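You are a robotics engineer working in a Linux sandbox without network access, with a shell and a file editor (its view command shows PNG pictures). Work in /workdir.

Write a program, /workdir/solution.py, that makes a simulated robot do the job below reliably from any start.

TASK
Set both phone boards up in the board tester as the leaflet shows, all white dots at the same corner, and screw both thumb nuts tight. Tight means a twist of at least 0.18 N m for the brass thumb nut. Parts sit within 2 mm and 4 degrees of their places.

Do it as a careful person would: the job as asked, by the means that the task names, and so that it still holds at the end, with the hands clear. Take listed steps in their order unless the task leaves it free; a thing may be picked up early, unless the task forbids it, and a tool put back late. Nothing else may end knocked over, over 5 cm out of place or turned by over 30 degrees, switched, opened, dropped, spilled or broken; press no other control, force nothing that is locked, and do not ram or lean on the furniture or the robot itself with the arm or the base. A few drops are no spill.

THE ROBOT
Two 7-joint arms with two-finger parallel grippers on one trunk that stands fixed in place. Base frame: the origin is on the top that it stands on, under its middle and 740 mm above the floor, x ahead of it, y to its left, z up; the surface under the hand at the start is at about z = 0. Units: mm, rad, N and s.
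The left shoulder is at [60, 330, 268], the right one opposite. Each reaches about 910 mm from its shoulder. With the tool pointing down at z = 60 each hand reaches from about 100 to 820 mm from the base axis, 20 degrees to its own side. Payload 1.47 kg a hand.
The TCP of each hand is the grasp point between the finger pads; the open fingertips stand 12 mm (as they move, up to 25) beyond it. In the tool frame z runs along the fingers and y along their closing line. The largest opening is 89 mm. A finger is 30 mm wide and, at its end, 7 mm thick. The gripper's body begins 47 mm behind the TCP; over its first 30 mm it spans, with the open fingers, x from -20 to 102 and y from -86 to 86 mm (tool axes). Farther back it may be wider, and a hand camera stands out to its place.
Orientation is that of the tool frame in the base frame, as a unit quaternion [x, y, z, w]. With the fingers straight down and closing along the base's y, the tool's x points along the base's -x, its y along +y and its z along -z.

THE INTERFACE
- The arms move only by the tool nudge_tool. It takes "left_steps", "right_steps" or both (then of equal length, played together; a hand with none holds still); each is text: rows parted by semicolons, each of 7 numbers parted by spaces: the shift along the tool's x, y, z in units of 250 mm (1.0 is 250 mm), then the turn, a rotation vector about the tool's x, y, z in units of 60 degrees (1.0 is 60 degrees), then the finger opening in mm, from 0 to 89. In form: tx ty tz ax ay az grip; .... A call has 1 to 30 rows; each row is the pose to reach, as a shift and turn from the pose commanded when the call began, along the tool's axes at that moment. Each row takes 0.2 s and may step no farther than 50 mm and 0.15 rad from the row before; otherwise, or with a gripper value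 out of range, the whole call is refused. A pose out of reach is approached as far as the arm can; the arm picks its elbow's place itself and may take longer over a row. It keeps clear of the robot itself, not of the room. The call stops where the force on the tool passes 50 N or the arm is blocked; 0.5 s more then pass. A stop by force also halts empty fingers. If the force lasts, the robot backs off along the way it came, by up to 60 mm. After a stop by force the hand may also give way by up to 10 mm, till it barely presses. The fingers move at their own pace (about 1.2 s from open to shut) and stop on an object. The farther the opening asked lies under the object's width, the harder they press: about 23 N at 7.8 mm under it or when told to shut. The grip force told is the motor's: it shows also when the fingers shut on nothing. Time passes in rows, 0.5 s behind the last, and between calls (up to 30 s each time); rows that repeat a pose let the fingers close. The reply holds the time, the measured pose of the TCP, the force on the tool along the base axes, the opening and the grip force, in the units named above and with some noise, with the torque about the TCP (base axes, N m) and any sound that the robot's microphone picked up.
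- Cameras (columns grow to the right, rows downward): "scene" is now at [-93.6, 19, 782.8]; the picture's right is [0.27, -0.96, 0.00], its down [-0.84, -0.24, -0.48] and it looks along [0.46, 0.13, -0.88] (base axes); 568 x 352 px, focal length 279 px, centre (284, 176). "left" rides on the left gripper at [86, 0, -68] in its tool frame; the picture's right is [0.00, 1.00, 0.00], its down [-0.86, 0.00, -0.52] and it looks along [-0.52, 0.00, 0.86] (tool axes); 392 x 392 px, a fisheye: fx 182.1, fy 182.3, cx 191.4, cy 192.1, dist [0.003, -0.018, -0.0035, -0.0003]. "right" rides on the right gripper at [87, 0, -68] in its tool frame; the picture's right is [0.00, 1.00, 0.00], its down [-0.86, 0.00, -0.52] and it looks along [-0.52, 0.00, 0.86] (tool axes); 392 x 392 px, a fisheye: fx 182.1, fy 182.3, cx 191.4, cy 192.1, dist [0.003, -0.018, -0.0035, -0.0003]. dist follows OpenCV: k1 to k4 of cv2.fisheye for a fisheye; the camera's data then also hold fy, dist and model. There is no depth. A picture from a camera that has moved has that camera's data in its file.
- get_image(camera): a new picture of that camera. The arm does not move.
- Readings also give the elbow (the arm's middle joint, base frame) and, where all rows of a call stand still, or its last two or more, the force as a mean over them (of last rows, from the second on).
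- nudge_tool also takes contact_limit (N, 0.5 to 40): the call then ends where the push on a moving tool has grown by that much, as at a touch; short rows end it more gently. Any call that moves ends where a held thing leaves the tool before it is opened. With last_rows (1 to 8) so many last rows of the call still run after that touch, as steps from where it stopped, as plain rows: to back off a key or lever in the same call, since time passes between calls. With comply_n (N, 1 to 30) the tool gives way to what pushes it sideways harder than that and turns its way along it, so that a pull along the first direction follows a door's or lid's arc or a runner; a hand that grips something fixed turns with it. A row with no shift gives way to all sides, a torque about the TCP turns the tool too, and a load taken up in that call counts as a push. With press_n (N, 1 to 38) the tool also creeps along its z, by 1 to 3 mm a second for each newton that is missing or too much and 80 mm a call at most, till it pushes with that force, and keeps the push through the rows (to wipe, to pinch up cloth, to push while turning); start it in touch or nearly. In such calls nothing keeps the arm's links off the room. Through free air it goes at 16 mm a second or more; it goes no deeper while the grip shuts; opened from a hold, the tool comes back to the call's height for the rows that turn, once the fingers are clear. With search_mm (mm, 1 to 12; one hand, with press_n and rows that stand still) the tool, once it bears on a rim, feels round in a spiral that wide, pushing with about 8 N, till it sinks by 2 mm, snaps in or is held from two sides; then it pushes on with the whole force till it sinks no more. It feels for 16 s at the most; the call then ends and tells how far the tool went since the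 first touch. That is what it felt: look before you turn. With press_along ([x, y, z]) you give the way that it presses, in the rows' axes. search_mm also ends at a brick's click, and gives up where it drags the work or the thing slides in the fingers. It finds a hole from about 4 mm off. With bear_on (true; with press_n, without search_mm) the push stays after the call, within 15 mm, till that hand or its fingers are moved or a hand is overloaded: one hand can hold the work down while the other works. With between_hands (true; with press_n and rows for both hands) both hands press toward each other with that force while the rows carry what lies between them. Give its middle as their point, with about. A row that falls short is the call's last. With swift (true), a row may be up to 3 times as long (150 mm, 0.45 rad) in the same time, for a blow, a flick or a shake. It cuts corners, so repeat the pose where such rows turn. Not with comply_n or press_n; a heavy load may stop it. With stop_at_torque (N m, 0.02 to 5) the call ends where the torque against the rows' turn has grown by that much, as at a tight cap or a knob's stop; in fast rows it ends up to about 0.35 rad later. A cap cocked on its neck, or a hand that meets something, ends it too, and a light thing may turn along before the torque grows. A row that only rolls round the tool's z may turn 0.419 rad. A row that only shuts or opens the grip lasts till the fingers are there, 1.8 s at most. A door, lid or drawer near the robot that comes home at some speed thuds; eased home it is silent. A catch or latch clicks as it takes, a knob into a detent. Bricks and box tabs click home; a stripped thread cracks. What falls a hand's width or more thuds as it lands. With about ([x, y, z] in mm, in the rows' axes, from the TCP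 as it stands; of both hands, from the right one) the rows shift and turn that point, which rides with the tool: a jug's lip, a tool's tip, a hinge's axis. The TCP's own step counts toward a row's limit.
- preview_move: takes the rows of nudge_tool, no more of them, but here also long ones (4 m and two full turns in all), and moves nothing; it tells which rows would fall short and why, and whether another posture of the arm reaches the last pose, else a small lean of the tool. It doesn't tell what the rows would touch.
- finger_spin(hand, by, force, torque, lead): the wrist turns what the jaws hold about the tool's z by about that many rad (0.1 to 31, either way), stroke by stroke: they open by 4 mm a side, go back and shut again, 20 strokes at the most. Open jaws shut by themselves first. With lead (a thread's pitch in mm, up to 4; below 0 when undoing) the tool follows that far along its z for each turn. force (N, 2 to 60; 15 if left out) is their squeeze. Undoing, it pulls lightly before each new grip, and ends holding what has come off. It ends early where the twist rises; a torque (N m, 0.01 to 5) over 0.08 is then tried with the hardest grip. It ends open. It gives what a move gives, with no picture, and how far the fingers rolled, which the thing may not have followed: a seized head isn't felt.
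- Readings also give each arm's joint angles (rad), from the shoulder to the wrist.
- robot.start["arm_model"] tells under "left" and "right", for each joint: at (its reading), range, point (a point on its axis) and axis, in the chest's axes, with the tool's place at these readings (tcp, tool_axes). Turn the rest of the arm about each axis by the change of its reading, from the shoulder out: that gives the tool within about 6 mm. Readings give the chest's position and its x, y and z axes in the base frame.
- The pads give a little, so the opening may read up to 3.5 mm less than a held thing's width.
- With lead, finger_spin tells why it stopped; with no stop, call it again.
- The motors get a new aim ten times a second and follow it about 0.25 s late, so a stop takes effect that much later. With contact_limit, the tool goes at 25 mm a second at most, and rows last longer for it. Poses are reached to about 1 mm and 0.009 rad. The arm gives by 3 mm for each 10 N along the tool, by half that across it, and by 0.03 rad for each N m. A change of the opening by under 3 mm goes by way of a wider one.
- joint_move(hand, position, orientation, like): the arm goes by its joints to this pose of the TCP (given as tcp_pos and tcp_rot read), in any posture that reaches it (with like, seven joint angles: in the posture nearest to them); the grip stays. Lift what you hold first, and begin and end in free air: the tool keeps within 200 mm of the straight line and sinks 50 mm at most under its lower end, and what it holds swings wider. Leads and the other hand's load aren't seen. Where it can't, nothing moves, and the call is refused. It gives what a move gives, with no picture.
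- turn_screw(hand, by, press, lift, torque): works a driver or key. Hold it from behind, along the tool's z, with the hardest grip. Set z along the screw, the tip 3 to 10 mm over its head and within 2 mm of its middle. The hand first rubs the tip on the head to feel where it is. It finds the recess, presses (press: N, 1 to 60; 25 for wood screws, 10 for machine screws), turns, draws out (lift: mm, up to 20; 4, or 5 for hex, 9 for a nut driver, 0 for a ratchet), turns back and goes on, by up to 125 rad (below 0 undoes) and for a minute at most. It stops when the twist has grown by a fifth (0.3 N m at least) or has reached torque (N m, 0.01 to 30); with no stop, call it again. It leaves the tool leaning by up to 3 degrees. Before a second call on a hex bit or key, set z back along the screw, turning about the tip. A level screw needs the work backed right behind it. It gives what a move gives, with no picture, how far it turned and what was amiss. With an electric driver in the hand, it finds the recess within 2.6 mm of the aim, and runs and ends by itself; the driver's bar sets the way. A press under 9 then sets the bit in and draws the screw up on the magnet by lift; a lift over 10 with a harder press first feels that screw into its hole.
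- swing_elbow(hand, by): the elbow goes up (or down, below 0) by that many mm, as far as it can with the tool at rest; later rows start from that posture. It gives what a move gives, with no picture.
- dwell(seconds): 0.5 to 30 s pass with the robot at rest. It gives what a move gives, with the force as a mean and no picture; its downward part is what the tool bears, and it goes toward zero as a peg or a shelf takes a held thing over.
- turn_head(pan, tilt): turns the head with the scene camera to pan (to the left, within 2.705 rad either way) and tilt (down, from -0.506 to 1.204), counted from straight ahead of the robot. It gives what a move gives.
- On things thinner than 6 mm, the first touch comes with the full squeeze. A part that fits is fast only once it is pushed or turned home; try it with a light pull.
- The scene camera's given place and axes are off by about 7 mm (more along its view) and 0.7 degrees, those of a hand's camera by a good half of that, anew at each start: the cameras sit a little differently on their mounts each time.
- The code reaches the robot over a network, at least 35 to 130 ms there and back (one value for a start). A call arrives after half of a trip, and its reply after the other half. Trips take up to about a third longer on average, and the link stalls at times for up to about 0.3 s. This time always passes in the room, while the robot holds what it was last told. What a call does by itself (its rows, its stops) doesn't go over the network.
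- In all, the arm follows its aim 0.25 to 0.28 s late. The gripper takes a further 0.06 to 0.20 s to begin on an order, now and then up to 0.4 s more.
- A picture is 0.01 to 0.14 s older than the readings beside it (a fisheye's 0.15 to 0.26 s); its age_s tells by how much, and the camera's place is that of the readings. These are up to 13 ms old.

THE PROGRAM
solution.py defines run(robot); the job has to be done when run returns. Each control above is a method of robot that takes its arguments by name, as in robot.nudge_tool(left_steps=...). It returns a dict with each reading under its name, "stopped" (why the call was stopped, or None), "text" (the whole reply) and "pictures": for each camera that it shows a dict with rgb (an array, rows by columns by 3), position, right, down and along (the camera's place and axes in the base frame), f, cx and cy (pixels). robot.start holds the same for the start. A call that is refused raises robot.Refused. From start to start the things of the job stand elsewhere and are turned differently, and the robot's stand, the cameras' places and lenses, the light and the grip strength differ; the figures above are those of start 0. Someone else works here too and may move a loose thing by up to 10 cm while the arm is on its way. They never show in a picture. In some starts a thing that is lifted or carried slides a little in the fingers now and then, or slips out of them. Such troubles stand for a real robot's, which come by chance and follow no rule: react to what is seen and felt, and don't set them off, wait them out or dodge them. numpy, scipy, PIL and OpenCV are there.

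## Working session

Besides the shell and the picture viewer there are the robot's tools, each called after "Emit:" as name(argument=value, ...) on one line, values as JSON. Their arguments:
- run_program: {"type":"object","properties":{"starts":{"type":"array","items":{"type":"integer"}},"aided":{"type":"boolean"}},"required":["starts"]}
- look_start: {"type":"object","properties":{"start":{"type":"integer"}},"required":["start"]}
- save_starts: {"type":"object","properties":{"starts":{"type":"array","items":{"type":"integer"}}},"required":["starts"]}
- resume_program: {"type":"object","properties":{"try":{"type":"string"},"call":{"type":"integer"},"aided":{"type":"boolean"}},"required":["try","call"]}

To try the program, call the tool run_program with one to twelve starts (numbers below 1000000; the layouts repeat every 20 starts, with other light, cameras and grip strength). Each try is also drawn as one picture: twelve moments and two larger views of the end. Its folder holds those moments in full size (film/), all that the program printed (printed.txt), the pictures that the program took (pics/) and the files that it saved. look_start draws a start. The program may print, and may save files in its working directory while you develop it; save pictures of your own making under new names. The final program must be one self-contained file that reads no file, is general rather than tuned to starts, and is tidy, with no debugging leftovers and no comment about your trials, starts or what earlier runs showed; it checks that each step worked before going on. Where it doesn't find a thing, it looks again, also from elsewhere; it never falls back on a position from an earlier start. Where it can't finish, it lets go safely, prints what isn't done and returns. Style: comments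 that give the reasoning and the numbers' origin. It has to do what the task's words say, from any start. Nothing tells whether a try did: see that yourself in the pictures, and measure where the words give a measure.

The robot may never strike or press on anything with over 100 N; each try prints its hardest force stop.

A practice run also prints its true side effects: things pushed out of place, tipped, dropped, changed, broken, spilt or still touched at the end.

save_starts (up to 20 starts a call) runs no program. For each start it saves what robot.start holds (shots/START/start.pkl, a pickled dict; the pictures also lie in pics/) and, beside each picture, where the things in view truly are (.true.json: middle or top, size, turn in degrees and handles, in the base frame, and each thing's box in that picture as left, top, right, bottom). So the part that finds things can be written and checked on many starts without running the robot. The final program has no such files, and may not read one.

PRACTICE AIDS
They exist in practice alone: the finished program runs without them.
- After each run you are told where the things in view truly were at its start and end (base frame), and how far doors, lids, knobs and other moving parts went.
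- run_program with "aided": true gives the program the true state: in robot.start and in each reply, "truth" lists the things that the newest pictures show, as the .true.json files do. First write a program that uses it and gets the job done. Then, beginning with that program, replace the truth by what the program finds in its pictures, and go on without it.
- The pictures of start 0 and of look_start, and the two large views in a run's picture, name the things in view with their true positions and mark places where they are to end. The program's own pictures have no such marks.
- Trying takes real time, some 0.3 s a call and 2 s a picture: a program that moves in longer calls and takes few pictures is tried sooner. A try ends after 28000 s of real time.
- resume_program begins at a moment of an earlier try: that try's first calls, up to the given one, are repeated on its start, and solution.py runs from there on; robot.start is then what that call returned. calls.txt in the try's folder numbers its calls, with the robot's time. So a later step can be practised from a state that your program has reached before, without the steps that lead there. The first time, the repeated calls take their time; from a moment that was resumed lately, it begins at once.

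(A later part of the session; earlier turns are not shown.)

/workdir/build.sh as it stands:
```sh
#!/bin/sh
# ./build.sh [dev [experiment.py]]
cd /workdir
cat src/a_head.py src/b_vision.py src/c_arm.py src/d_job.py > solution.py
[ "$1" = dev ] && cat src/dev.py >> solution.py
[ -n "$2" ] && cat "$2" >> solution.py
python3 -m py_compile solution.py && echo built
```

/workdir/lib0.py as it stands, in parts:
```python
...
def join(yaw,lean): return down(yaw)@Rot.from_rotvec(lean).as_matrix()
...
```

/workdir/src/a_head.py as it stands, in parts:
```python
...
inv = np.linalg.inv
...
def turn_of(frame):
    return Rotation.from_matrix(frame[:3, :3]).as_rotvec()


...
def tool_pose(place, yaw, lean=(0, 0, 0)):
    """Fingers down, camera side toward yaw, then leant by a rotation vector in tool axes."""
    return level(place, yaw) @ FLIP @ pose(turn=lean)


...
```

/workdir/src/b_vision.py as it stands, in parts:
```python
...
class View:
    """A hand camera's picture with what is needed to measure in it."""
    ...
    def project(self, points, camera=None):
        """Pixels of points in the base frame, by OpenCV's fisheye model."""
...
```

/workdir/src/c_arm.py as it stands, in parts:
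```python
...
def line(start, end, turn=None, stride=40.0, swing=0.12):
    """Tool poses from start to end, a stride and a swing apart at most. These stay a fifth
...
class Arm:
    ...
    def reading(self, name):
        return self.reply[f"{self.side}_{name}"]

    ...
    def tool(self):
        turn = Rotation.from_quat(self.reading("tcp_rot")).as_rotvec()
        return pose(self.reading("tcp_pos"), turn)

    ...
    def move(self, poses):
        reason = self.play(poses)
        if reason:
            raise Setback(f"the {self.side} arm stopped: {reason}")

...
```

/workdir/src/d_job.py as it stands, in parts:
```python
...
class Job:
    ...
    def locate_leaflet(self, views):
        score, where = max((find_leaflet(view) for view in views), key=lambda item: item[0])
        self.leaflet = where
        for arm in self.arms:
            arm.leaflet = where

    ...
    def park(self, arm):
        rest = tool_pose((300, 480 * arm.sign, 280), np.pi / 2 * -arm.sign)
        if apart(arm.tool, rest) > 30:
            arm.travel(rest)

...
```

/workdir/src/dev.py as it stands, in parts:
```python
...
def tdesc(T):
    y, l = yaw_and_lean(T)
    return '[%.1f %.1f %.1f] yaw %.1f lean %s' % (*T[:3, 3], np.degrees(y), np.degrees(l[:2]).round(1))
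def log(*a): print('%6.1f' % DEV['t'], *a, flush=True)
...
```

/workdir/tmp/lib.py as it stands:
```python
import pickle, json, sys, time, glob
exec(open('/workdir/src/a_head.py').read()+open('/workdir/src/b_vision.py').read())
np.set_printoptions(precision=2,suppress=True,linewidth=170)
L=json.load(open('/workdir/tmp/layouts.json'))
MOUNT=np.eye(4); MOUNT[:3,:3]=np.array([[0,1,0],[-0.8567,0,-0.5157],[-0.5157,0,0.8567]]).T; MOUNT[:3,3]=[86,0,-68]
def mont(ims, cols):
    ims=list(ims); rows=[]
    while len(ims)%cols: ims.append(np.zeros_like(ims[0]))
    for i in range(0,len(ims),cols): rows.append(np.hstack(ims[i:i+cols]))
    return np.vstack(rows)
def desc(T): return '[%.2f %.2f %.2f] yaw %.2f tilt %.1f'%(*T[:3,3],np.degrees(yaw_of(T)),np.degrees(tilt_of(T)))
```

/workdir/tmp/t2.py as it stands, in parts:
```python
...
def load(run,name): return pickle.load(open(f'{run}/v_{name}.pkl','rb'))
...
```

```bash
cd /workdir; cut -c1-220 runs/007_start0/printed.txt | head -120
```

```text
   5.4    spot tester base ['0.86 [250.  22.]', '0.34 [583. 535.]', '0.30 [ 580. -236.]', '0.28 [ 517. -116.]']
   5.4    spot tester base ['0.85 [256.  16.]', '0.32 [610. 535.]', '0.29 [ 526. -140.]', '0.24 [544.  64.]']
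   5.4    preview: left hand would fall short: row 7, 8, 9 (row 7: joint 1, 7 at its end (1 is at the shoulder); short by 4.0 mm and 0.803 rad; another posture of the arm reaches the last pose)
   5.4    preview: left hand would fall short: row 7, 8 (row 7: joint 1, 7 at its end (1 is at the shoulder); short by 4.0 mm and 0.628 rad; another posture of the arm reaches the last pose)
   5.4    preview: left hand would fall short: row 7, 8, 9 (row 7: joint 1, 7 at its end (1 is at the shoulder); short by 4.0 mm and 0.803 rad; another posture of the arm reaches the last pose)
   5.4    preview: left hand would fall short: row 7, 8, 9 (row 7: joint 1, 7 at its end (1 is at the shoulder); short by 4.0 mm and 0.977 rad; another posture of the arm reaches the last pose)
   5.4    preview: left hand would fall short: row 7, 8, 9 (row 7: joint 1, 7 at its end (1 is at the shoulder); short by 4.0 mm and 0.977 rad; another posture of the arm reaches the last pose)
  11.9 #12 look 1 left [248.4 -0.2 200.2] yaw 73.4 lean [0.2 9.8] j7 -175 elbow z 402
  11.9    spot tester base ['0.86 [258.  26.]']
  11.9    measure tester base [258.27 26.39 -4.30] yaw 84.59 tilt 0.0 q 1.00 n 126 TRUE [256.0, 22.0] yaw 85.0 tilt 0 z [0.0, 58.0] 
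  11.9    preview: left hand would fall short: row 7, 8, 9, 10, 11, 12 (row 7: joint 1, 7 at its end (1 is at the shoulder); short by 5.0 mm and 2.566 rad; another posture of the arm reaches the last pose)
  11.9    preview: left hand would fall short: row 2, 3 (row 2: joint 1, 7 at its end (1 is at the shoulder); short by 50.0 mm and 0.244 rad; another posture of the arm reaches the last pose)
  11.9    preview: left hand would fall short: row 7, 8, 9, 10, 11 (row 7: joint 1, 7 at its end (1 is at the shoulder); short by 5.0 mm and 2.443 rad; another posture of the arm reaches the last pose)
  11.9    preview: left hand would fall short: row 2, 3, 4 (row 2: joint 1, 7 at its end (1 is at the shoulder); short by 28.0 mm and 0.244 rad; another posture of the arm reaches the last pose)
  11.9    preview: left hand would fall short: row 7, 8, 9, 10, 11, 12 (row 7: joint 1, 7 at its end (1 is at the shoulder); short by 4.0 mm and 2.583 rad; another posture of the arm reaches the last pose)
  11.9    preview: left hand would fall short: row 2, 3 (row 2: joint 1, 7 at its end (1 is at the shoulder); short by 50.0 mm and 0.262 rad; another posture of the arm reaches the last pose)
  15.4 #23 look 2 left [257.5 5.7 100.4] yaw 75.0 lean [0.1 9.9] j7 -173 elbow z 368
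  15.4    preview: left hand would fall short: row 7, 8, 9 (row 7: joint 2, 7 at its end (1 is at the shoulder); short by 2.0 mm and 2.653 rad; another posture of the arm reaches the last pose)
  15.4    preview: left hand would fall short: row 7, 8 (row 7: joint 2, 7 at its end (1 is at the shoulder); short by 4.0 mm and 2.653 rad; another posture of the arm reaches the last pose)
  15.4    preview: left hand would fall short: row 7, 8, 9, 10 (row 7: joint 2, 7 at its end (1 is at the shoulder); short by 2.0 mm and 2.653 rad; another posture of the arm reaches the last pose)
  15.4    preview: left hand would fall short: row 7, 8, 9 (row 7: joint 7 at its end (1 is at the shoulder); short by 2.0 mm and 2.653 rad; another posture of the arm reaches the last pose)
  23.3 #33 look 3 left [268.1 43.6 100.0] yaw -114.0 lean [-0.3  9.8] j7 -23 elbow z 446
  26.7 #38 look 4 left [309.0 21.5 99.9] yaw -159.7 lean [ 0.1 10. ] j7 -70 elbow z 404
  26.7    fit_edges tester base [256.86 22.31 -0.00] yaw 84.55 tilt 0.0 q 0.99 n 500 TRUE [256.0, 22.0] yaw 85.0 tilt 0 z [0.0, 58.0] corr [-0.06  3.73 -1.39] [-0.26 -0.06  0.03]
  26.7    spot locating plate ['0.81 [364. 289.]', '0.23 [ 553. -122.]', '0.12 [550.  31.]', '0.11 [427. -44.]']
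  26.7    spot locating plate ['0.68 [373. 277.]', '0.17 [610. 460.]', '0.15 [550.  -8.]', '0.13 [424. -74.]']
  32.2 #46 look 5 left [370.6 324.7 101.2] yaw -100.0 lean [ 0.1 -0. ] j7 -51 elbow z 407
  32.2    spot locating plate ['0.88 [370. 287.]', '0.12 [250. 409.]', '0.11 [480. 349.]', '0.10 [300. 175.]']
  32.2    measure locating plate [369.72 287.89 18.76] yaw -102.79 tilt 0.0 q 0.95 n 114 TRUE [370.0, 289.0] yaw -103.0 tilt 0 z [17.0, 26.0] 
  40.6 #55 look 6 left [362.9 252.6 99.9] yaw 77.2 lean [ 0.2 -0.1] j7 117 elbow z 538
  40.6    spot locating plate ['0.89 [369.72 287.89]', '0.11 [481.72 365.89]', '0.10 [263.72 169.89]', '0.10 [455.72 203.89]']
  40.6    measure locating plate [370.40 289.13 18.59] yaw -102.89 tilt 0.0 q 0.92 n 110 TRUE [370.0, 289.0] yaw -103.0 tilt 0 z [17.0, 26.0] 
  42.7   grip 66.0 gap 65.9 force 0.1 F [0.7, -0.9, -0.2] z 99.7
  47.9 #64   feel from [ 0.5   0.27 14.87] free miss [-0.4  -1.03 -0.73] rot [0.09 0.07 0.14] z 41.5 F [0.7, 0.7, 0.6] gap 65.9
  49.6   grip 44.0 gap 52.0 force 22.5 F [0.4, -0.5, -0.6] z 41.6
  58.6 #71 look 7 left [260.1 57.4 100.6] yaw -95.5 lean [ 0.  -0.1] j7 -4 elbow z 501
  58.6    measure_held locating plate [260.10 57.10 77.45] yaw 84.29 tilt 0.2 q 0.98 n 79 TRUE [260.0, 58.0] yaw 84.0 tilt 0 z [76.0, 85.0] 
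  58.6 held [0.73 -0.17 -0.13] yaw -0.03 tilt 0.1
  58.6    fit_edges tester base [256.70 21.91 -0.09] yaw 84.46 tilt 0.0 q 1.00 n 71 TRUE [256.0, 22.0] yaw 85.0 tilt 0 z [0.0, 58.0] 
  60.3   miss [0.4  0.45 0.46] [ 0.02 -0.01 -0.22]
  61.1   miss [-0.6   0.15 -0.84] [ 0.02 -0.01  0.26]
  61.9   miss [ 0.6  -0.65  0.16] [ 0.02 -0.01  0.26]
  63.5 #76   feel from [ 0.6  -0.65  6.16] TOUCH miss [0.3  0.05 2.56] rot [ 0.02 -0.01 -0.22] z 80.6 F [0.5, -0.3, 0.2] gap 52.0
  64.6 #77   feel from [ 0.    0.   43.56] TOUCH miss [-0.2   0.1  43.36] rot [ 0.  0. -0.] z 80.4 F [-0.3, -0.1, 0.7] gap 52.0
  64.6 SEAT locating plate stack z -0.09 part at [0.17 -0.09 57.36] yaw -0.22 tilt 0.0
  65.6   grip 62.0 gap 62.5 force 0.1 F [-0.3, 0.8, 0.5] z 80.4
  68.0   grip 89.0 gap 89.0 force 0.0 F [0.3, 0.0, 0.1] z 100.1
  70.1 #84 look 8 left [260.0 56.7 99.8] yaw -95.5 lean [0.1 0. ] j7 -5 elbow z 500
  70.1    fit_edges tester base [256.86 22.18 0.18] yaw 84.47 tilt 0.0 q 0.98 n 124 TRUE [256.0, 22.0] yaw 85.0 tilt 0 z [0.0, 58.0] 
  70.1    fit_edges locating plate [256.54 21.76 21.28] yaw 84.48 tilt 0.2 q 0.90 n 108 TRUE [256.0, 22.0] yaw 85.0 tilt 0 z [20.0, 29.0] 
  70.1 CHECK [-0.44 0.28 21.10] yaw 0.01 tilt 0.2
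  70.1    spot signal board ['0.51 [480. -80.]', '0.26 [630. 574.]', '0.24 [350. 364.]', '0.24 [ 542. -154.]']
  70.1    spot signal board ['0.43 [488. -90.]', '0.24 [642. 556.]', '0.23 [494. 320.]', '0.22 [426. 336.]']
  82.1 SETBACK the left arm stopped: it fell short
  82.1    preview: left hand would fall short: row 2, 3 (row 2: joint 1 at its end (1 is at the shoulder); short by 46.0 mm and 0.419 rad; another posture of the arm reaches the last pose)
  82.1    preview: left hand would fall short: row 2, 3, 4, 5, 6, 7, 8, 9, 10, 11, 12 (row 2: joint 1 at its end (1 is at the shoulder); short by 3.0 mm and 0.401 rad; another posture of the arm reaches the last pose)
  82.1    preview: left hand would fall short: row 7, 8, 9, 10 (row 7: joint 1, 7 at its end (1 is at the shoulder); short by 7.0 mm and 2.042 rad; another posture of the arm reaches the last pose)
  89.6 #104 look 9 left [495.3 -36.1 100.1] yaw -97.7 lean [-0.1 -0.2] j7 -17 elbow z 314
  89.6    spot signal board ['0.60 [490. -84.]', '0.25 [ 554. -148.]', '0.24 [550.  32.]', '0.23 [422. -40.]']
  89.6    measure signal board [488.50 -83.06 16.73] yaw -100.04 tilt 0.0 q 0.75 n 82 TRUE [489.0, -83.0] yaw -101.0 tilt 0 z [17.0, 20.0] 
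  89.6    preview: left hand would fall short: row 6, 7, 8 (row 6: joint 1 at its end (1 is at the shoulder); short by 18.0 mm and 0.506 rad; another posture of the arm reaches the last pose)
  89.6    preview: left hand would fall short: row 6, 7, 8 (row 6: joint 1 at its end (1 is at the shoulder); short by 18.0 mm and 0.524 rad; another posture of the arm reaches the last pose)
  92.5   grip 40.0 gap 40.4 force 0.2 F [0.0, -0.6, 0.4] z 99.6
  97.8 #116   feel from [ 0.8  -0.04 14.05] free miss [-0.1   0.06  0.25] rot [-0.06  0.25 -0.1 ] z 41.3 F [0.7, 0.1, 0.3] gap 40.4
  99.7   grip 18.0 gap 25.0 force 17.3 F [-0.7, 0.4, 2.0] z 41.8
 108.6 #123 look 10 left [254.7 -12.8 100.8] yaw 84.4 lean [ 0.1 -0. ] j7 -162 elbow z 276
 108.6    measure_held signal board [253.97 -14.76 75.60] yaw 83.66 tilt 0.1 q 0.92 n 58 TRUE [253.0, -13.0] yaw 84.0 tilt 4 z [75.0, 80.0] 
 108.6 held [-1.83 0.47 -0.13] yaw -0.87 tilt 0.1
 108.6    fit_edges locating plate [257.08 22.57 21.50] yaw 84.37 tilt 0.0 q 0.94 n 80 TRUE [256.0, 22.0] yaw 85.0 tilt 0 z [20.0, 29.0] 
 110.7   miss [ 0.28  0.78 -0.4 ] [ 0.01  0.16 -0.08]
 111.5   miss [ 0.28 -0.22  0.8 ] [0.09 0.08 0.41]
 112.2   miss [-0.62 -0.62 -0.7 ] [ 0.15 -0.49 -0.08]
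 114.0 #128   feel from [-0.62 -0.62  7.3 ] TOUCH miss [-0.32 -0.02  2.1 ] rot [ 0.01  0.16 -0.16] z 54.8 F [0.3, -0.4, 0.3] gap 25.0
 115.2 #129   feel from [0.  0.  8.1] TOUCH miss [-0.1  0.   8.1] rot [-0.  0. -0.] z 54.8 F [-0.6, -0.3, 1.0] gap 25.0
 115.2 SEAT signal board stack z 1.50 part at [-0.07 0.49 28.10] yaw -0.16 tilt 0.2
 116.3   grip 36.0 gap 35.8 force 0.2 F [0.4, -0.5, -0.5] z 54.7
 119.3   grip 89.0 gap 88.9 force 0.0 F [-1.0, 0.7, 0.1] z 99.4
 121.5 #136 look 11 left [255.0 -13.5 100.4] yaw 85.0 lean [ 0.1 -0.4] j7 -161 elbow z 278
 121.5    fit_edges locating plate [256.98 22.45 21.19] yaw 84.42 tilt 0.0 q 0.94 n 113 TRUE [256.0, 22.0] yaw 85.0 tilt 0 z [20.0, 29.0] 
 121.5    fit_edges signal board [257.35 22.61 25.33] yaw 84.32 tilt 3.0 q 0.74 n 81 TRUE [257.0, 24.0] yaw 84.0 tilt 4 z [26.0, 33.0] 
 121.5 CHECK [0.20 -0.35 24.14] yaw -0.10 tilt 3.0
 121.5    spot pin plate ['0.82 [448. 268.]', '0.12 [94. 85.]']
 121.5    spot pin plate ['0.68 [451. 253.]']
 130.1 #145 look 12 left [457.4 302.5 100.2] yaw -104.0 lean [ 0.1 -0.1] j7 -47 elbow z 283
 130.1    spot pin plate ['0.82 [454. 270.]', '0.11 [340. 392.]', '0.11 [400. 150.]', '0.11 [558. 382.]']
 130.1    measure pin plate [452.56 269.10 18.40] yaw -102.94 tilt 0.0 q 0.97 n 111 TRUE [453.0, 270.0] yaw -103.0 tilt 0 z [17.0, 26.0] 
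 130.1    preview: left hand would fall short: row 7, 8 (row 7: joint 7 at its end (1 is at the shoulder); short by 1.0 mm and 0.785 rad; another posture of the arm reaches the last pose)
 130.1    preview: left hand would fall short: row 6, 7, 8 (row 6: joint 7 at its end (1 is at the shoulder); short by 3.0 mm and 0.262 rad; another posture of the arm reaches the last pose)
 132.4   grip 58.0 gap 57.9 force 0.0 F [0.8, 0.8, -0.5] z 100.1
 137.5 #156   feel from [ 0.04 -0.2  13.99] free miss [0.04 0.3  0.09] rot [-0.14  0.18 -0.13] z 43.3 F [0.0, 0.0, -0.7] gap 57.9
 139.2   grip 36.0 gap 44.0 force 22.3 F [0.3, -0.1, 0.3] z 43.4
 148.1 #163 look 13 left [255.1 -14.6 100.1] yaw 84.7 lean [-0.4 -0.2] j7 -161 elbow z 281
 148.1    measure_held pin plate [255.22 -14.88 74.92] yaw 84.47 tilt 0.2 q 0.95 n 73 TRUE [254.0, -15.0] yaw 85.0 tilt 0 z [73.0, 83.0] 
 148.1 held [-0.55 -0.09 -0.23] yaw -0.27 tilt 0.1
 148.1    fit_edges tester base [257.38 22.18 -0.12] yaw 84.52 tilt 0.0 q 1.00 n 88 TRUE [256.0, 22.0] yaw 85.0 tilt 0 z [0.0, 58.0] 
 149.8   miss [ 0.55  0.53 -0.91] [ 0.07 -0.26 -0.26]
 150.6   miss [ 0.35 -0.67  0.59] [-0.07  0.23  0.31]
 151.3   miss [ 0.05  0.13 -0.61] [ 0.07 -0.26 -0.26]
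 152.7 #168   feel from [0.05 0.13 5.39] free miss [-0.65  0.13 -0.21] rot [-0.14  0.31  0.06] z 79.9 F [-3.1, -0.1, -0.9] gap 44.0
 156.8 #169   feel from [ 0.    0.   31.79] TOUCH miss [-0.2   0.2   9.89] rot [ 0.24 -0.09  0.25] z 58.0 F [-1.7, -0.1, -0.8] gap 44.0
 156.8 SEAT pin plate stack z -0.12 part at [0.28 0.97 32.89] yaw 0.31 tilt 0.2
 157.9   grip 54.0 gap 54.0 force 0.2 F [-0.3, -1.1, 0.1] z 58.0
 160.5   grip 89.0 gap 88.7 force 0.1 F [-0.2, 1.0, 0.1] z 99.8
 162.7 #176 look 14 left [253.8 -13.7 100.7] yaw 84.9 lean [-0.3  0.1] j7 -161 elbow z 281
 162.7    fit_edges tester base [257.39 22.24 0.19] yaw 84.49 tilt 0.0 q 0.99 n 125 TRUE [256.0, 22.0] yaw 85.0 tilt 0 z [0.0, 58.0] 
 162.7    fit_edges pin plate [257.10 22.98 34.17] yaw 84.48 tilt 7.9 q 0.89 n 101 TRUE [257.0, 23.0] yaw 85.0 tilt 3 z [28.0, 43.0] 
 162.7 CHECK [0.71 0.35 33.97] yaw -0.01 tilt 7.9
 162.7    spot logic board ['0.45 [410. -66.]']
 162.7    spot logic board ['0.29 [418. -76.]']
 162.7    preview: left hand would fall short: row 7, 8, 9, 10, 11, 12, 13 (row 7: joint 7 at its end (1 is at the shoulder); short by 8.0 mm and 2.88 rad; another posture of the arm reaches the last pose)
 162.7    preview: left hand would fall short: row 2, 3, 4 (row 2: joint 7 at its end (1 is at the shoulder); short by 4.0 mm and 0.0 rad; another posture of the arm reaches the last pose)
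 176.2 #187 look 15 left [424.3 -13.6 100.3] yaw -104.9 lean [-0.1  0.1] j7 -16 elbow z 323
 176.2    spot logic board ['0.58 [418. -70.]']
 176.2    measure logic board [418.02 -69.75 18.36] yaw -100.68 tilt 0.0 q 0.85 n 94 TRUE [418.0, -69.0] yaw -101.0 tilt 0 z [17.0, 20.0] 
 176.2    preview: left hand would fall short: row 7, 8 (row 7: joint 7 at its end (1 is at the shoulder); short by 1.0 mm and 0.227 rad; another posture of the arm reaches the last pose)
 176.2    preview: left hand would fall short: row 7, 8 (row 7: joint 7 at its end (1 is at the shoulder); short by 5.0 mm and 0.227 rad; another posture of the arm reaches the last pose)
 178.8   grip 40.0 gap 40.0 force 0.1 F [0.0, -0.4, 0.2] z 99.9
 184.1 #198   feel from [ 0.08 -0.55 14.53] free miss [0.68 0.75 0.33] rot [-0.22  0.26 -0.2 ] z 43.0 F [0.7, 0.3, -0.2] gap 40.0
 185.8   grip 18.0 gap 16.9 force 0.0 F [-0.8, 0.2, 4.2] z 44.8
 185.8 SETBACK the fingers did not close on the logic board
```

View /workdir/runs/007_start0/film.png

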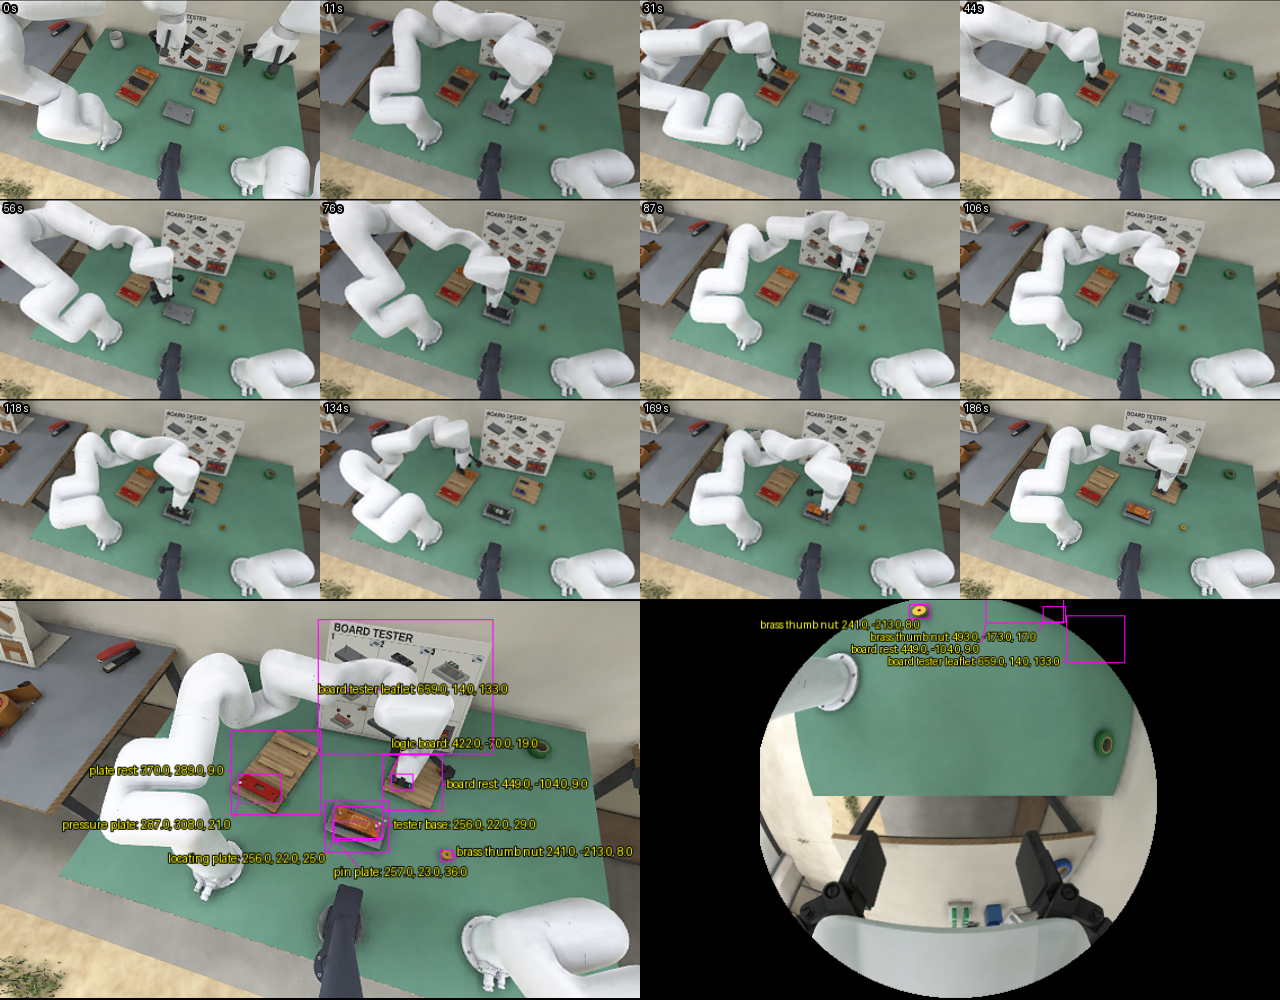

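```bash
cd /workdir; cat >> tmp/lib.py <<'E'
def loadv(run,n):
    d=pickle.load(open(glob.glob(f'/workdir/runs/{run}*/v_{n:03d}.pkl')[0],'rb'))
    v=View(d['pic'],d['mount'],d['correction'],d['gap']); v.truth=d.get('truth'); return v
def crop(v,c=None,half=100,size=640):
    c=np.array([191,170.]) if c is None else v.project(np.array(c,float))
    s=size/2/half; M=np.array([[s,0,size/2-c[0]*s],[0,s,size/2-c[1]*s]])
    return cv2.warpAffine(v.lens['rgb'][...,::-1].copy(),M,(size,size),flags=cv2.INTER_CUBIC)
E
cat > tmp/sv.py <<'E'
from lib import *
# sv.py run half n1 n2 ...
run=sys.argv[1]; half=int(sys.argv[2]); ns=[int(a) for a in sys.argv[3:]]
size=640 if len(ns)<=6 else 480
cv2.imwrite('/workdir/tmp/a.png',mont([crop(loadv(run,n),None,half,size) for n in ns],min(len(ns),3 if len(ns)<=6 else 4)))
E
python3 tmp/sv.py 007 110 7 8 10 11 13 14
```

```text
(no output)
```

View /workdir/tmp/a.png

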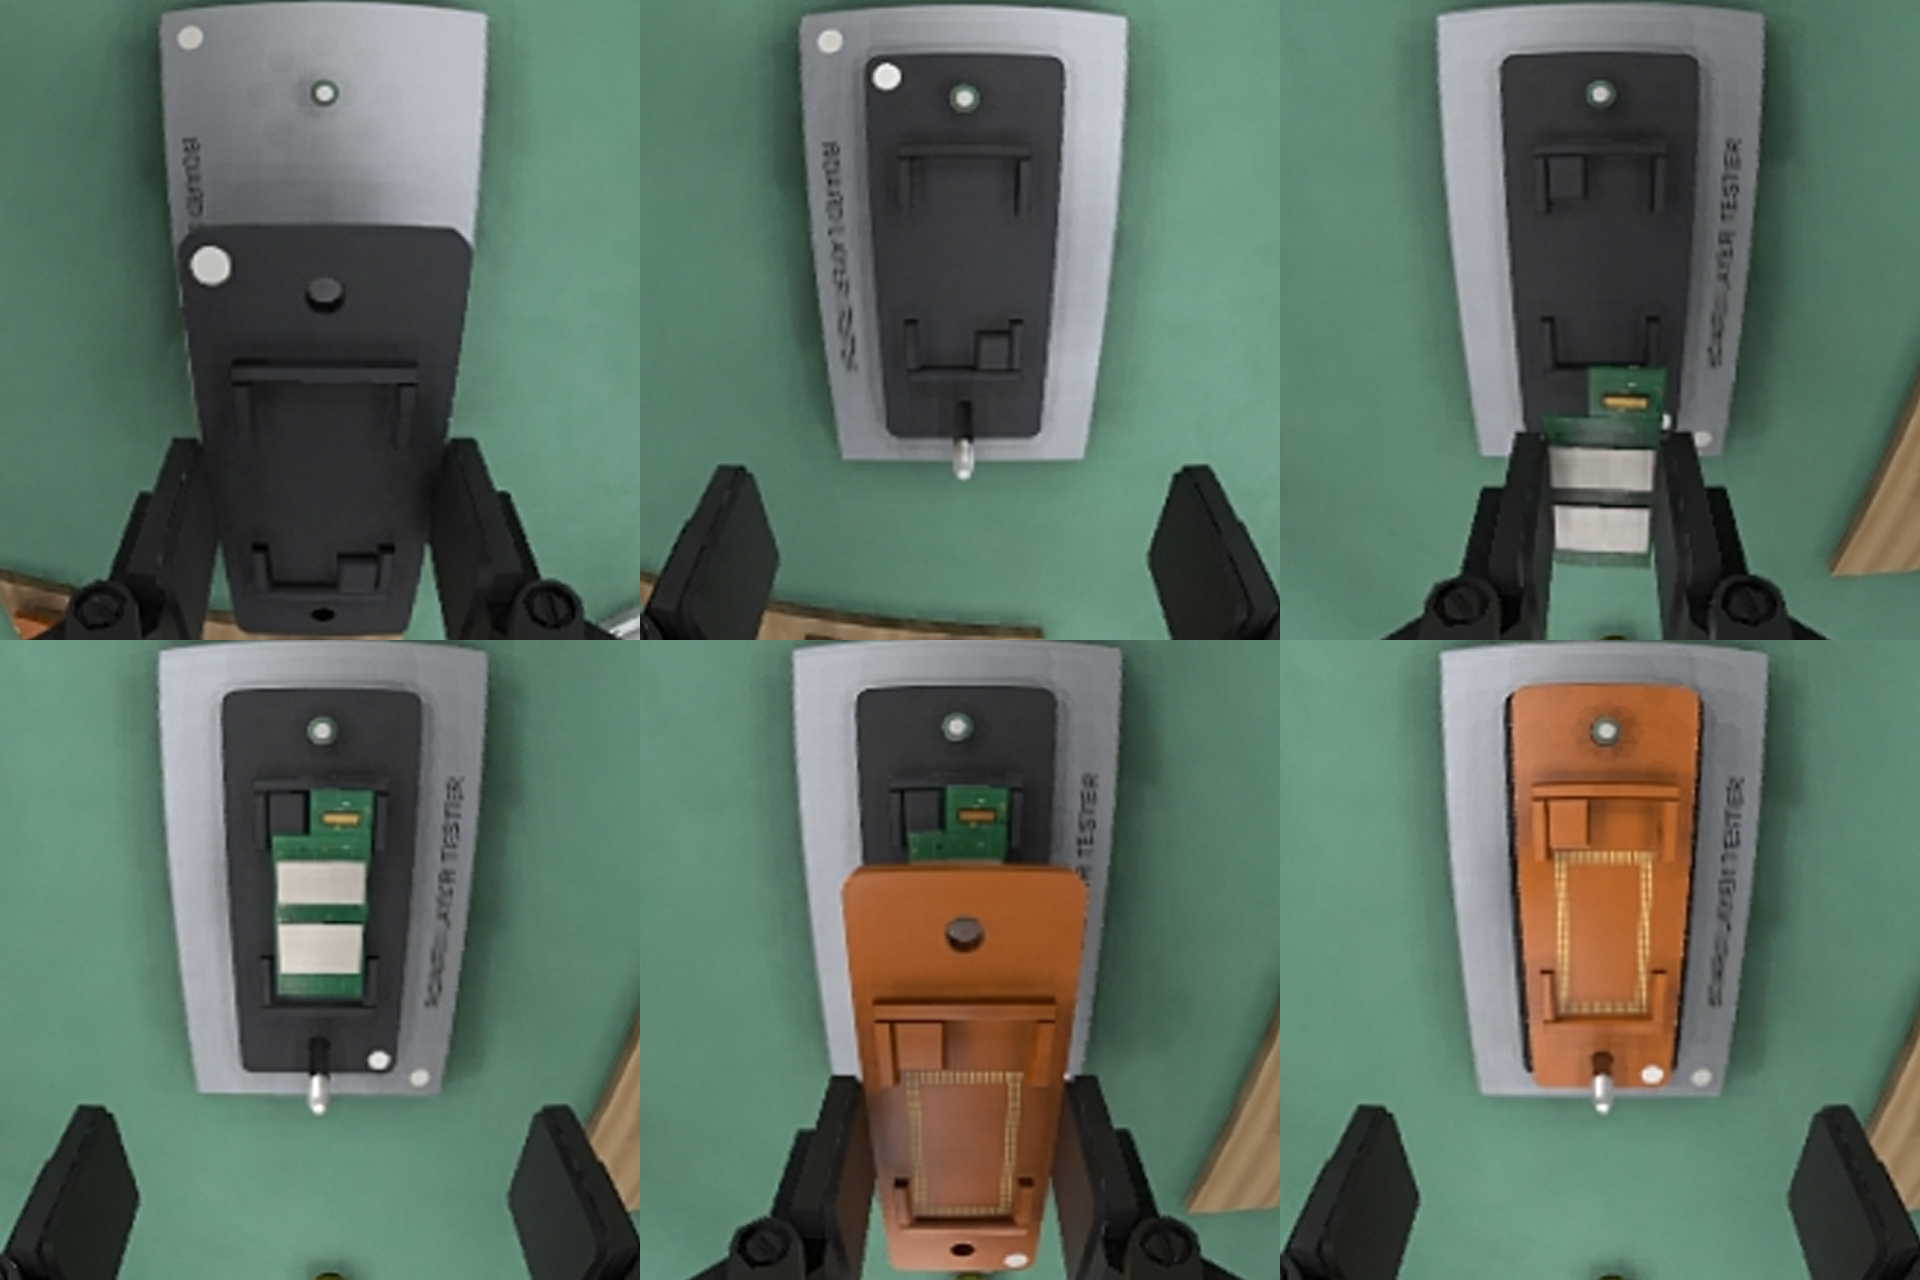

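```bash
cd /workdir; cat tmp/kin.py; python3 - <<'E'
import pickle,numpy as np
d=pickle.load(open('shots/0/start.pkl','rb'))
for h in ('left','right'):
    m=d['arm_model'][h]
    for j in (m['joints'] if 'joints' in m else m): print(h,j)
    print({k:v for k,v in m.items() if k!='joints'} if isinstance(m,dict) else '')
E
```

```text
import numpy as np, pickle, json
from scipy.spatial.transform import Rotation as Rot
d=pickle.load(open('shots/0/start.pkl','rb'))
for h in ['left','right']:
    m=d['arm_model'][h]
    def fk(q):
        R=np.eye(3); t=np.zeros(3); pts=[]; ax=[]
        for i in range(7):
            p=np.array(m['point'][i]); a=np.array(m['axis'][i])
            pts.append(R@p+t); ax.append(R@a)
            Ri=Rot.from_rotvec(a/np.linalg.norm(a)*(q[i]-m['at'][i])).as_matrix()
            t=R@(p-Ri@p)+t; R=R@Ri
        return R@np.array(m['tcp'])+t, R@np.array(m['tool_axes']).T, np.array(pts), np.array(ax)
    p,R,pts,ax=fk(np.zeros(7))
    np.set_printoptions(precision=2,suppress=True)
    print(p,R,pts,ax,sep='\n')
    for q4 in [2.6,2.8,3.0,3.159]:
        print(q4,np.linalg.norm(fk([0,0,0,q4,0,0,0])[2][5]-pts[1]))
left at
left range
left point
left axis
left slides
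left tcp
left tool_axes
{'at': [1.05243, -0.36285, -0.38153, 2.15042, -0.13648, 1.33204, -2.41571], 'range': [[-3.05433, 3.05433], [-2.02458, 2.05949], [-3.05433, 3.05433], [-0.05236, 3.15905], [-3.05433, 3.05433], [-1.65806, 3.10669], [-3.05433, 3.05433]], 'point': [[60.0, 330.0, 0.0], [60.0, 330.0, 0.0], [8.5, 420.3, 274.0], [48.0, 390.4, 291.3], [317.5, 165.3, 284.9], [317.5, 165.3, 284.9], [374.3, 114.9, 187.9]], 'axis': [[0.0, 0.0, -1.0], [0.8686, 0.4955, 0.0], [0.1758, -0.3083, -0.9349], [0.6336, 0.7623, -0.1322], [-0.7266, 0.645, 0.2365], [0.6639, 0.7478, 0.0001], [0.0, -0.0001, 1.0]], 'slides': [False, False, False, False, False, False, False], 'tcp': [374.3, 114.9, 38.1], 'tool_axes': [[-1.0, 0.0002, 0.0], [0.0002, 1.0, 0.0001], [0.0, 0.0001, -1.0]]}
right at
right range
right point
right axis
right slides
right tcp
right tool_axes
{'at': [1.34355, -0.65886, -0.78941, 2.19702, -0.45361, 1.4563, -2.41466], 'range': [[-3.05433, 3.05433], [-2.02458, 2.05949], [-3.05433, 3.05433], [-0.05236, 3.15905], [-3.05433, 3.05433], [-1.65806, 3.10669], [-3.05433, 3.05433]], 'point': [[60.0, -330.0, 0.0], [60.0, -330.0, 0.0], [19.6, -504.8, 231.7], [62.5, -484.7, 254.3], [345.4, -278.9, 284.5], [345.4, -278.9, 284.5], [402.3, -228.5, 187.5]], 'axis': [[0.0, 0.0, 1.0], [-0.9743, 0.2253, 0.0], [-0.138, -0.5965, 0.7907], [-0.5597, 0.7056, 0.4346], [0.743, 0.6596, -0.114], [-0.664, 0.7478, -0.0008], [0.0007, -0.0005, -1.0]], 'slides': [False, False, False, False, False, False, False], 'tcp': [402.4, -228.5, 37.8], 'tool_axes': [[-1.0, 0.0008, -0.0007], [0.0008, 1.0, -0.0005], [0.0007, -0.0005, -1.0]]}
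```

```bash
cd /workdir; cat > tmp/e1.py <<'E'
def experiment(robot):
    job=Job(robot); job.locate_leaflet(job.overviews); job.park(job.arms[1]); a=job.arms[0]
    def J(tag): log(tag,tdesc(a.tool),'J',np.degrees(a.reading('joint angles')).round(0),'elbow z',a.reading('elbow')[2])
    def swing(by=300): a.reply=robot.r.swing_elbow(hand='left',by=by); J('swing')
    J('start'); swing()
    a.move(line(a.tool,tool_pose((256,22,120),np.pi+0.2))); J('at base'); swing()
    a.move(line(a.tool,tool_pose((256,22,120),-1.0))); J('rolled'); swing()
    a.move(line(a.tool,tool_pose((480,-80,120),-1.6))); J('far'); swing()
    a.move(line(a.tool,tool_pose((256,22,120),1.5),3.1)); J('back'); swing()
    a.move(line(a.tool,tool_pose((287,308,120),1.4))); J('near'); swing()
    a.move(line(a.tool,tool_pose((480,-80,120),-1.6),-3.0)); J('far'); swing()
    a.move(line(a.tool,tool_pose((256,22,120),-1.6))); J('base'); swing()
    # micro motion, tracked command
    def step(d,n=1,hold=0,turn=0,**kw):
        R=a.tool[:3,:3]; d=R.T@np.array(d,float)
        rows=['%.6f %.6f %.6f 0 0 %.6f 60'%(*(d*k/n/250),turn*k/n/60) for k in list(range(1,n+1))+[n]*hold]
        a.reply=robot.nudge_tool(left_steps=';'.join(rows),**kw)
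    step((0,0,0)); cmd=a.tool[:3,3].copy(); T0=a.tool
    def rep(tag): log(tag,a.tool[:3,3]-cmd,np.degrees(turn_of(a.tool@inv(T0))),np.degrees(a.reading('joint angles')).round(2))
    for k in range(4): step((0,0,0)); rep('hold')
    for k in range(3): step((0,0,0),hold=10); rep('longhold')
    for k in range(8): step((0,0,-3),2); cmd[2]-=3; rep('down3')
    for k in range(8): step((0.3,0,0)); cmd[0]+=.3; rep('x.3')
    for k in range(8): step((0,-0.3,0)); cmd[1]-=.3; rep('y-.3')
    for k in range(4): step((0,0,3),2); cmd[2]+=3; rep('up3')
    for k in range(8): step((0,0,-1.5),3,contact_limit=4); cmd[2]-=1.5; rep('feel1.5')
    for k in range(4):
        a.reply=robot.nudge_tool(left_steps='0.008 0.008 0 0 0 0.02 60;-0.008 -0.008 0 0 0 -0.02 60;0.004 0.004 0 0 0 0.01 60;-0.004 -0.004 0 0 0 -0.01 60;0.002 0.002 0 0 0 0.005 60;0 0 0 0 0 0 60'); rep('wiggle')
    for k in range(3): a.reply=robot.dwell(seconds=2); rep('dwell')
    # out of reach semantics
    a.move(line(a.tool,tool_pose((330,-100,330),-1.0))); J('high')
    for k in range(2):
        step((150,-190,0),10); J('out'); 
    step((-100,100,0),5); J('back')
    step((-200,200,0),10); J('back')
E
./build.sh dev tmp/e1.py
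```

```text
built
```

Emit:
run_program(starts=[0], aided=true)

```text
start 0: the program ran to its end; ended at 111 s after 75 calls; force stops 0; side effects: none; picture: runs/008_start0/film.png
truly, at the start (base frame, mm): tester base middle [256.0, 22.0, 29.0], turned 85.0 degrees; locating plate middle [370.0, 289.0, 22.0], turned -103.0 degrees; signal board middle [489.0, -83.0, 19.0], turned -101.0 degrees; pin plate middle [453.0, 270.0, 22.0], turned -103.0 degrees; logic board middle [418.0, -69.0, 19.0], turned -101.0 degrees; pressure plate middle [287.0, 308.0, 21.0], turned -103.0 degrees; brass thumb nut middle [241.0, -213.0, 8.0], turned -54.0 degrees; brass thumb nut middle [493.0, -173.0, 17.0], turned -91.0 degrees; board rest middle [448.0, -103.0, 9.0], turned -101.0 degrees; plate rest middle [370.0, 289.0, 9.0], turned -103.0 degrees; board tester leaflet middle [659.0, 14.0, 133.0], turned -88.0 degrees
truly, at the end (base frame, mm): tester base middle [256.0, 22.0, 29.0], turned 85.0 degrees; locating plate middle [370.0, 289.0, 22.0], turned -103.0 degrees; signal board middle [489.0, -83.0, 19.0], turned -101.0 degrees; pin plate middle [453.0, 270.0, 22.0], turned -103.0 degrees; logic board middle [418.0, -69.0, 19.0], turned -101.0 degrees; pressure plate middle [287.0, 308.0, 21.0], turned -103.0 degrees; brass thumb nut middle [241.0, -213.0, 8.0], turned -54.0 degrees; brass thumb nut middle [493.0, -173.0, 17.0], turned -91.0 degrees
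0.8] [0. 0. 0.] [ 60.79  -6.19  -3.72 148.4   -0.4   37.47 -34.32]
  72.6 y-.3 [-0.8  0.4 -0.8] [0. 0. 0.] [ 60.79  -6.19  -3.72 148.4   -0.4   37.47 -34.32]
  73.5 up3 [-0.8 -0.2 -0.2] [0. 0. 0.] [ 60.79  -6.47  -3.61 147.99  -0.4   38.22 -34.21]
  74.5 up3 [-0.8 -0.1 -0.4] [0. 0. 0.] [ 60.79  -6.99  -3.61 147.88  -0.52  38.79 -34.21]
  75.5 up3 [-1.  -0.3 -0.8] [0. 0. 0.] [ 60.68  -7.39  -3.61 147.82  -0.52  39.3  -34.21]
  76.4 up3 [-1.  -0.3 -0.2] [0. 0. 0.] [ 60.68  -7.91  -3.5  147.59  -0.52  39.99 -34.21]
  77.6 feel1.5 [-0.9 -0.3  0.3] [0. 0. 0.] [ 60.68  -7.68  -3.5  147.59  -0.52  39.82 -34.21]
  78.8 feel1.5 [-2.1 -0.6 -0.4] [0. 0. 0.] [ 60.79  -7.51  -3.38 147.82  -0.52  39.42 -33.98]
  80.0 feel1.5 [-1.4 -0.5 -0.3] [0. 0. 0.] [ 60.68  -7.22  -3.38 147.82  -0.52  39.08 -34.09]
  81.3 feel1.5 [-1.5 -0.3  0.1] [0. 0. 0.] [ 60.68  -7.1   -3.38 147.88  -0.4   38.9  -34.09]
  82.4 feel1.5 [-1.7 -0.4 -0.9] [0. 0. 0.] [ 60.68  -6.7   -3.38 147.99  -0.4   38.5  -34.09]
  83.6 feel1.5 [-1.6 -0.5 -0.5] [0. 0. 0.] [ 60.68  -6.59  -3.38 148.11  -0.4   38.27 -34.21]
  84.8 feel1.5 [-1.4 -0.5 -1. ] [0. 0. 0.] [ 60.68  -6.3   -3.38 148.22  -0.4   37.82 -34.21]
  86.0 feel1.5 [-1.5 -0.4 -0.3] [0. 0. 0.] [ 60.68  -6.07  -3.38 148.22  -0.4   37.59 -34.21]
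  87.7 wiggle [-1.2 -0.8 -0.3] [0. 0. 0.] [ 60.62  -6.07  -3.32 148.22  -0.29  37.59 -34.21]
  89.5 wiggle [-1.5 -0.7 -0.5] [0. 0. 0.] [ 60.5   -6.07  -3.21 148.22  -0.29  37.59 -34.21]
  91.3 wiggle [-1.  -0.2 -0.5] [0. 0. 0.] [ 60.28  -6.07  -3.09 148.22  -0.29  37.59 -34.38]
  93.0 wiggle [-1.7 -0.8 -0.5] [0. 0. 0.] [ 60.28  -6.07  -2.92 148.22  -0.29  37.59 -34.21]
  95.6 dwell [-1.7 -0.8 -0.5] [0. 0. 0.] [ 60.28  -6.07  -2.92 148.22  -0.29  37.59 -34.21]
  98.1 dwell [-1.7 -0.8 -0.6] [0. 0. 0.] [ 60.28  -6.07  -2.92 148.22  -0.29  37.59 -34.21]
 100.8 dwell [-1.7 -0.8 -0.5] [0. 0. 0.] [ 60.28  -6.07  -2.92 148.22  -0.29  37.59 -34.21]
 102.8 high [330.1 -99.8 328.8] yaw -57.1 lean [ 0.2 -0.1] J [57.  6.  1. 93. -0. 81.  1.] elbow z 552.7
 105.3 out [415.6 -209.3 330.1] yaw -57.1 lean [ 0.2 -0.1] J [ 56.  53.   2.  20.  -2. 107.  -0.] elbow z 403.7
 106.1 out [415.7 -210.4 329.5] yaw -57.1 lean [ 0.3 -0. ] J [ 56.  53.   2.  21.  -2. 107.  -0.] elbow z 405.3
 108.6 back [317.1 -110.0 329.0] yaw -57.1 lean [0.2 0. ] J [58.  6.  2. 93. -1. 81.  3.] elbow z 550.6
 111.2 back [118.0 90.6 328.9] yaw -57.1 lean [0.3 0.1] J [ 64. -47.   8. 138.   5.  89.  12.] elbow z 505.9
 111.2 END real 98 s, calls 67, looks 0
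```

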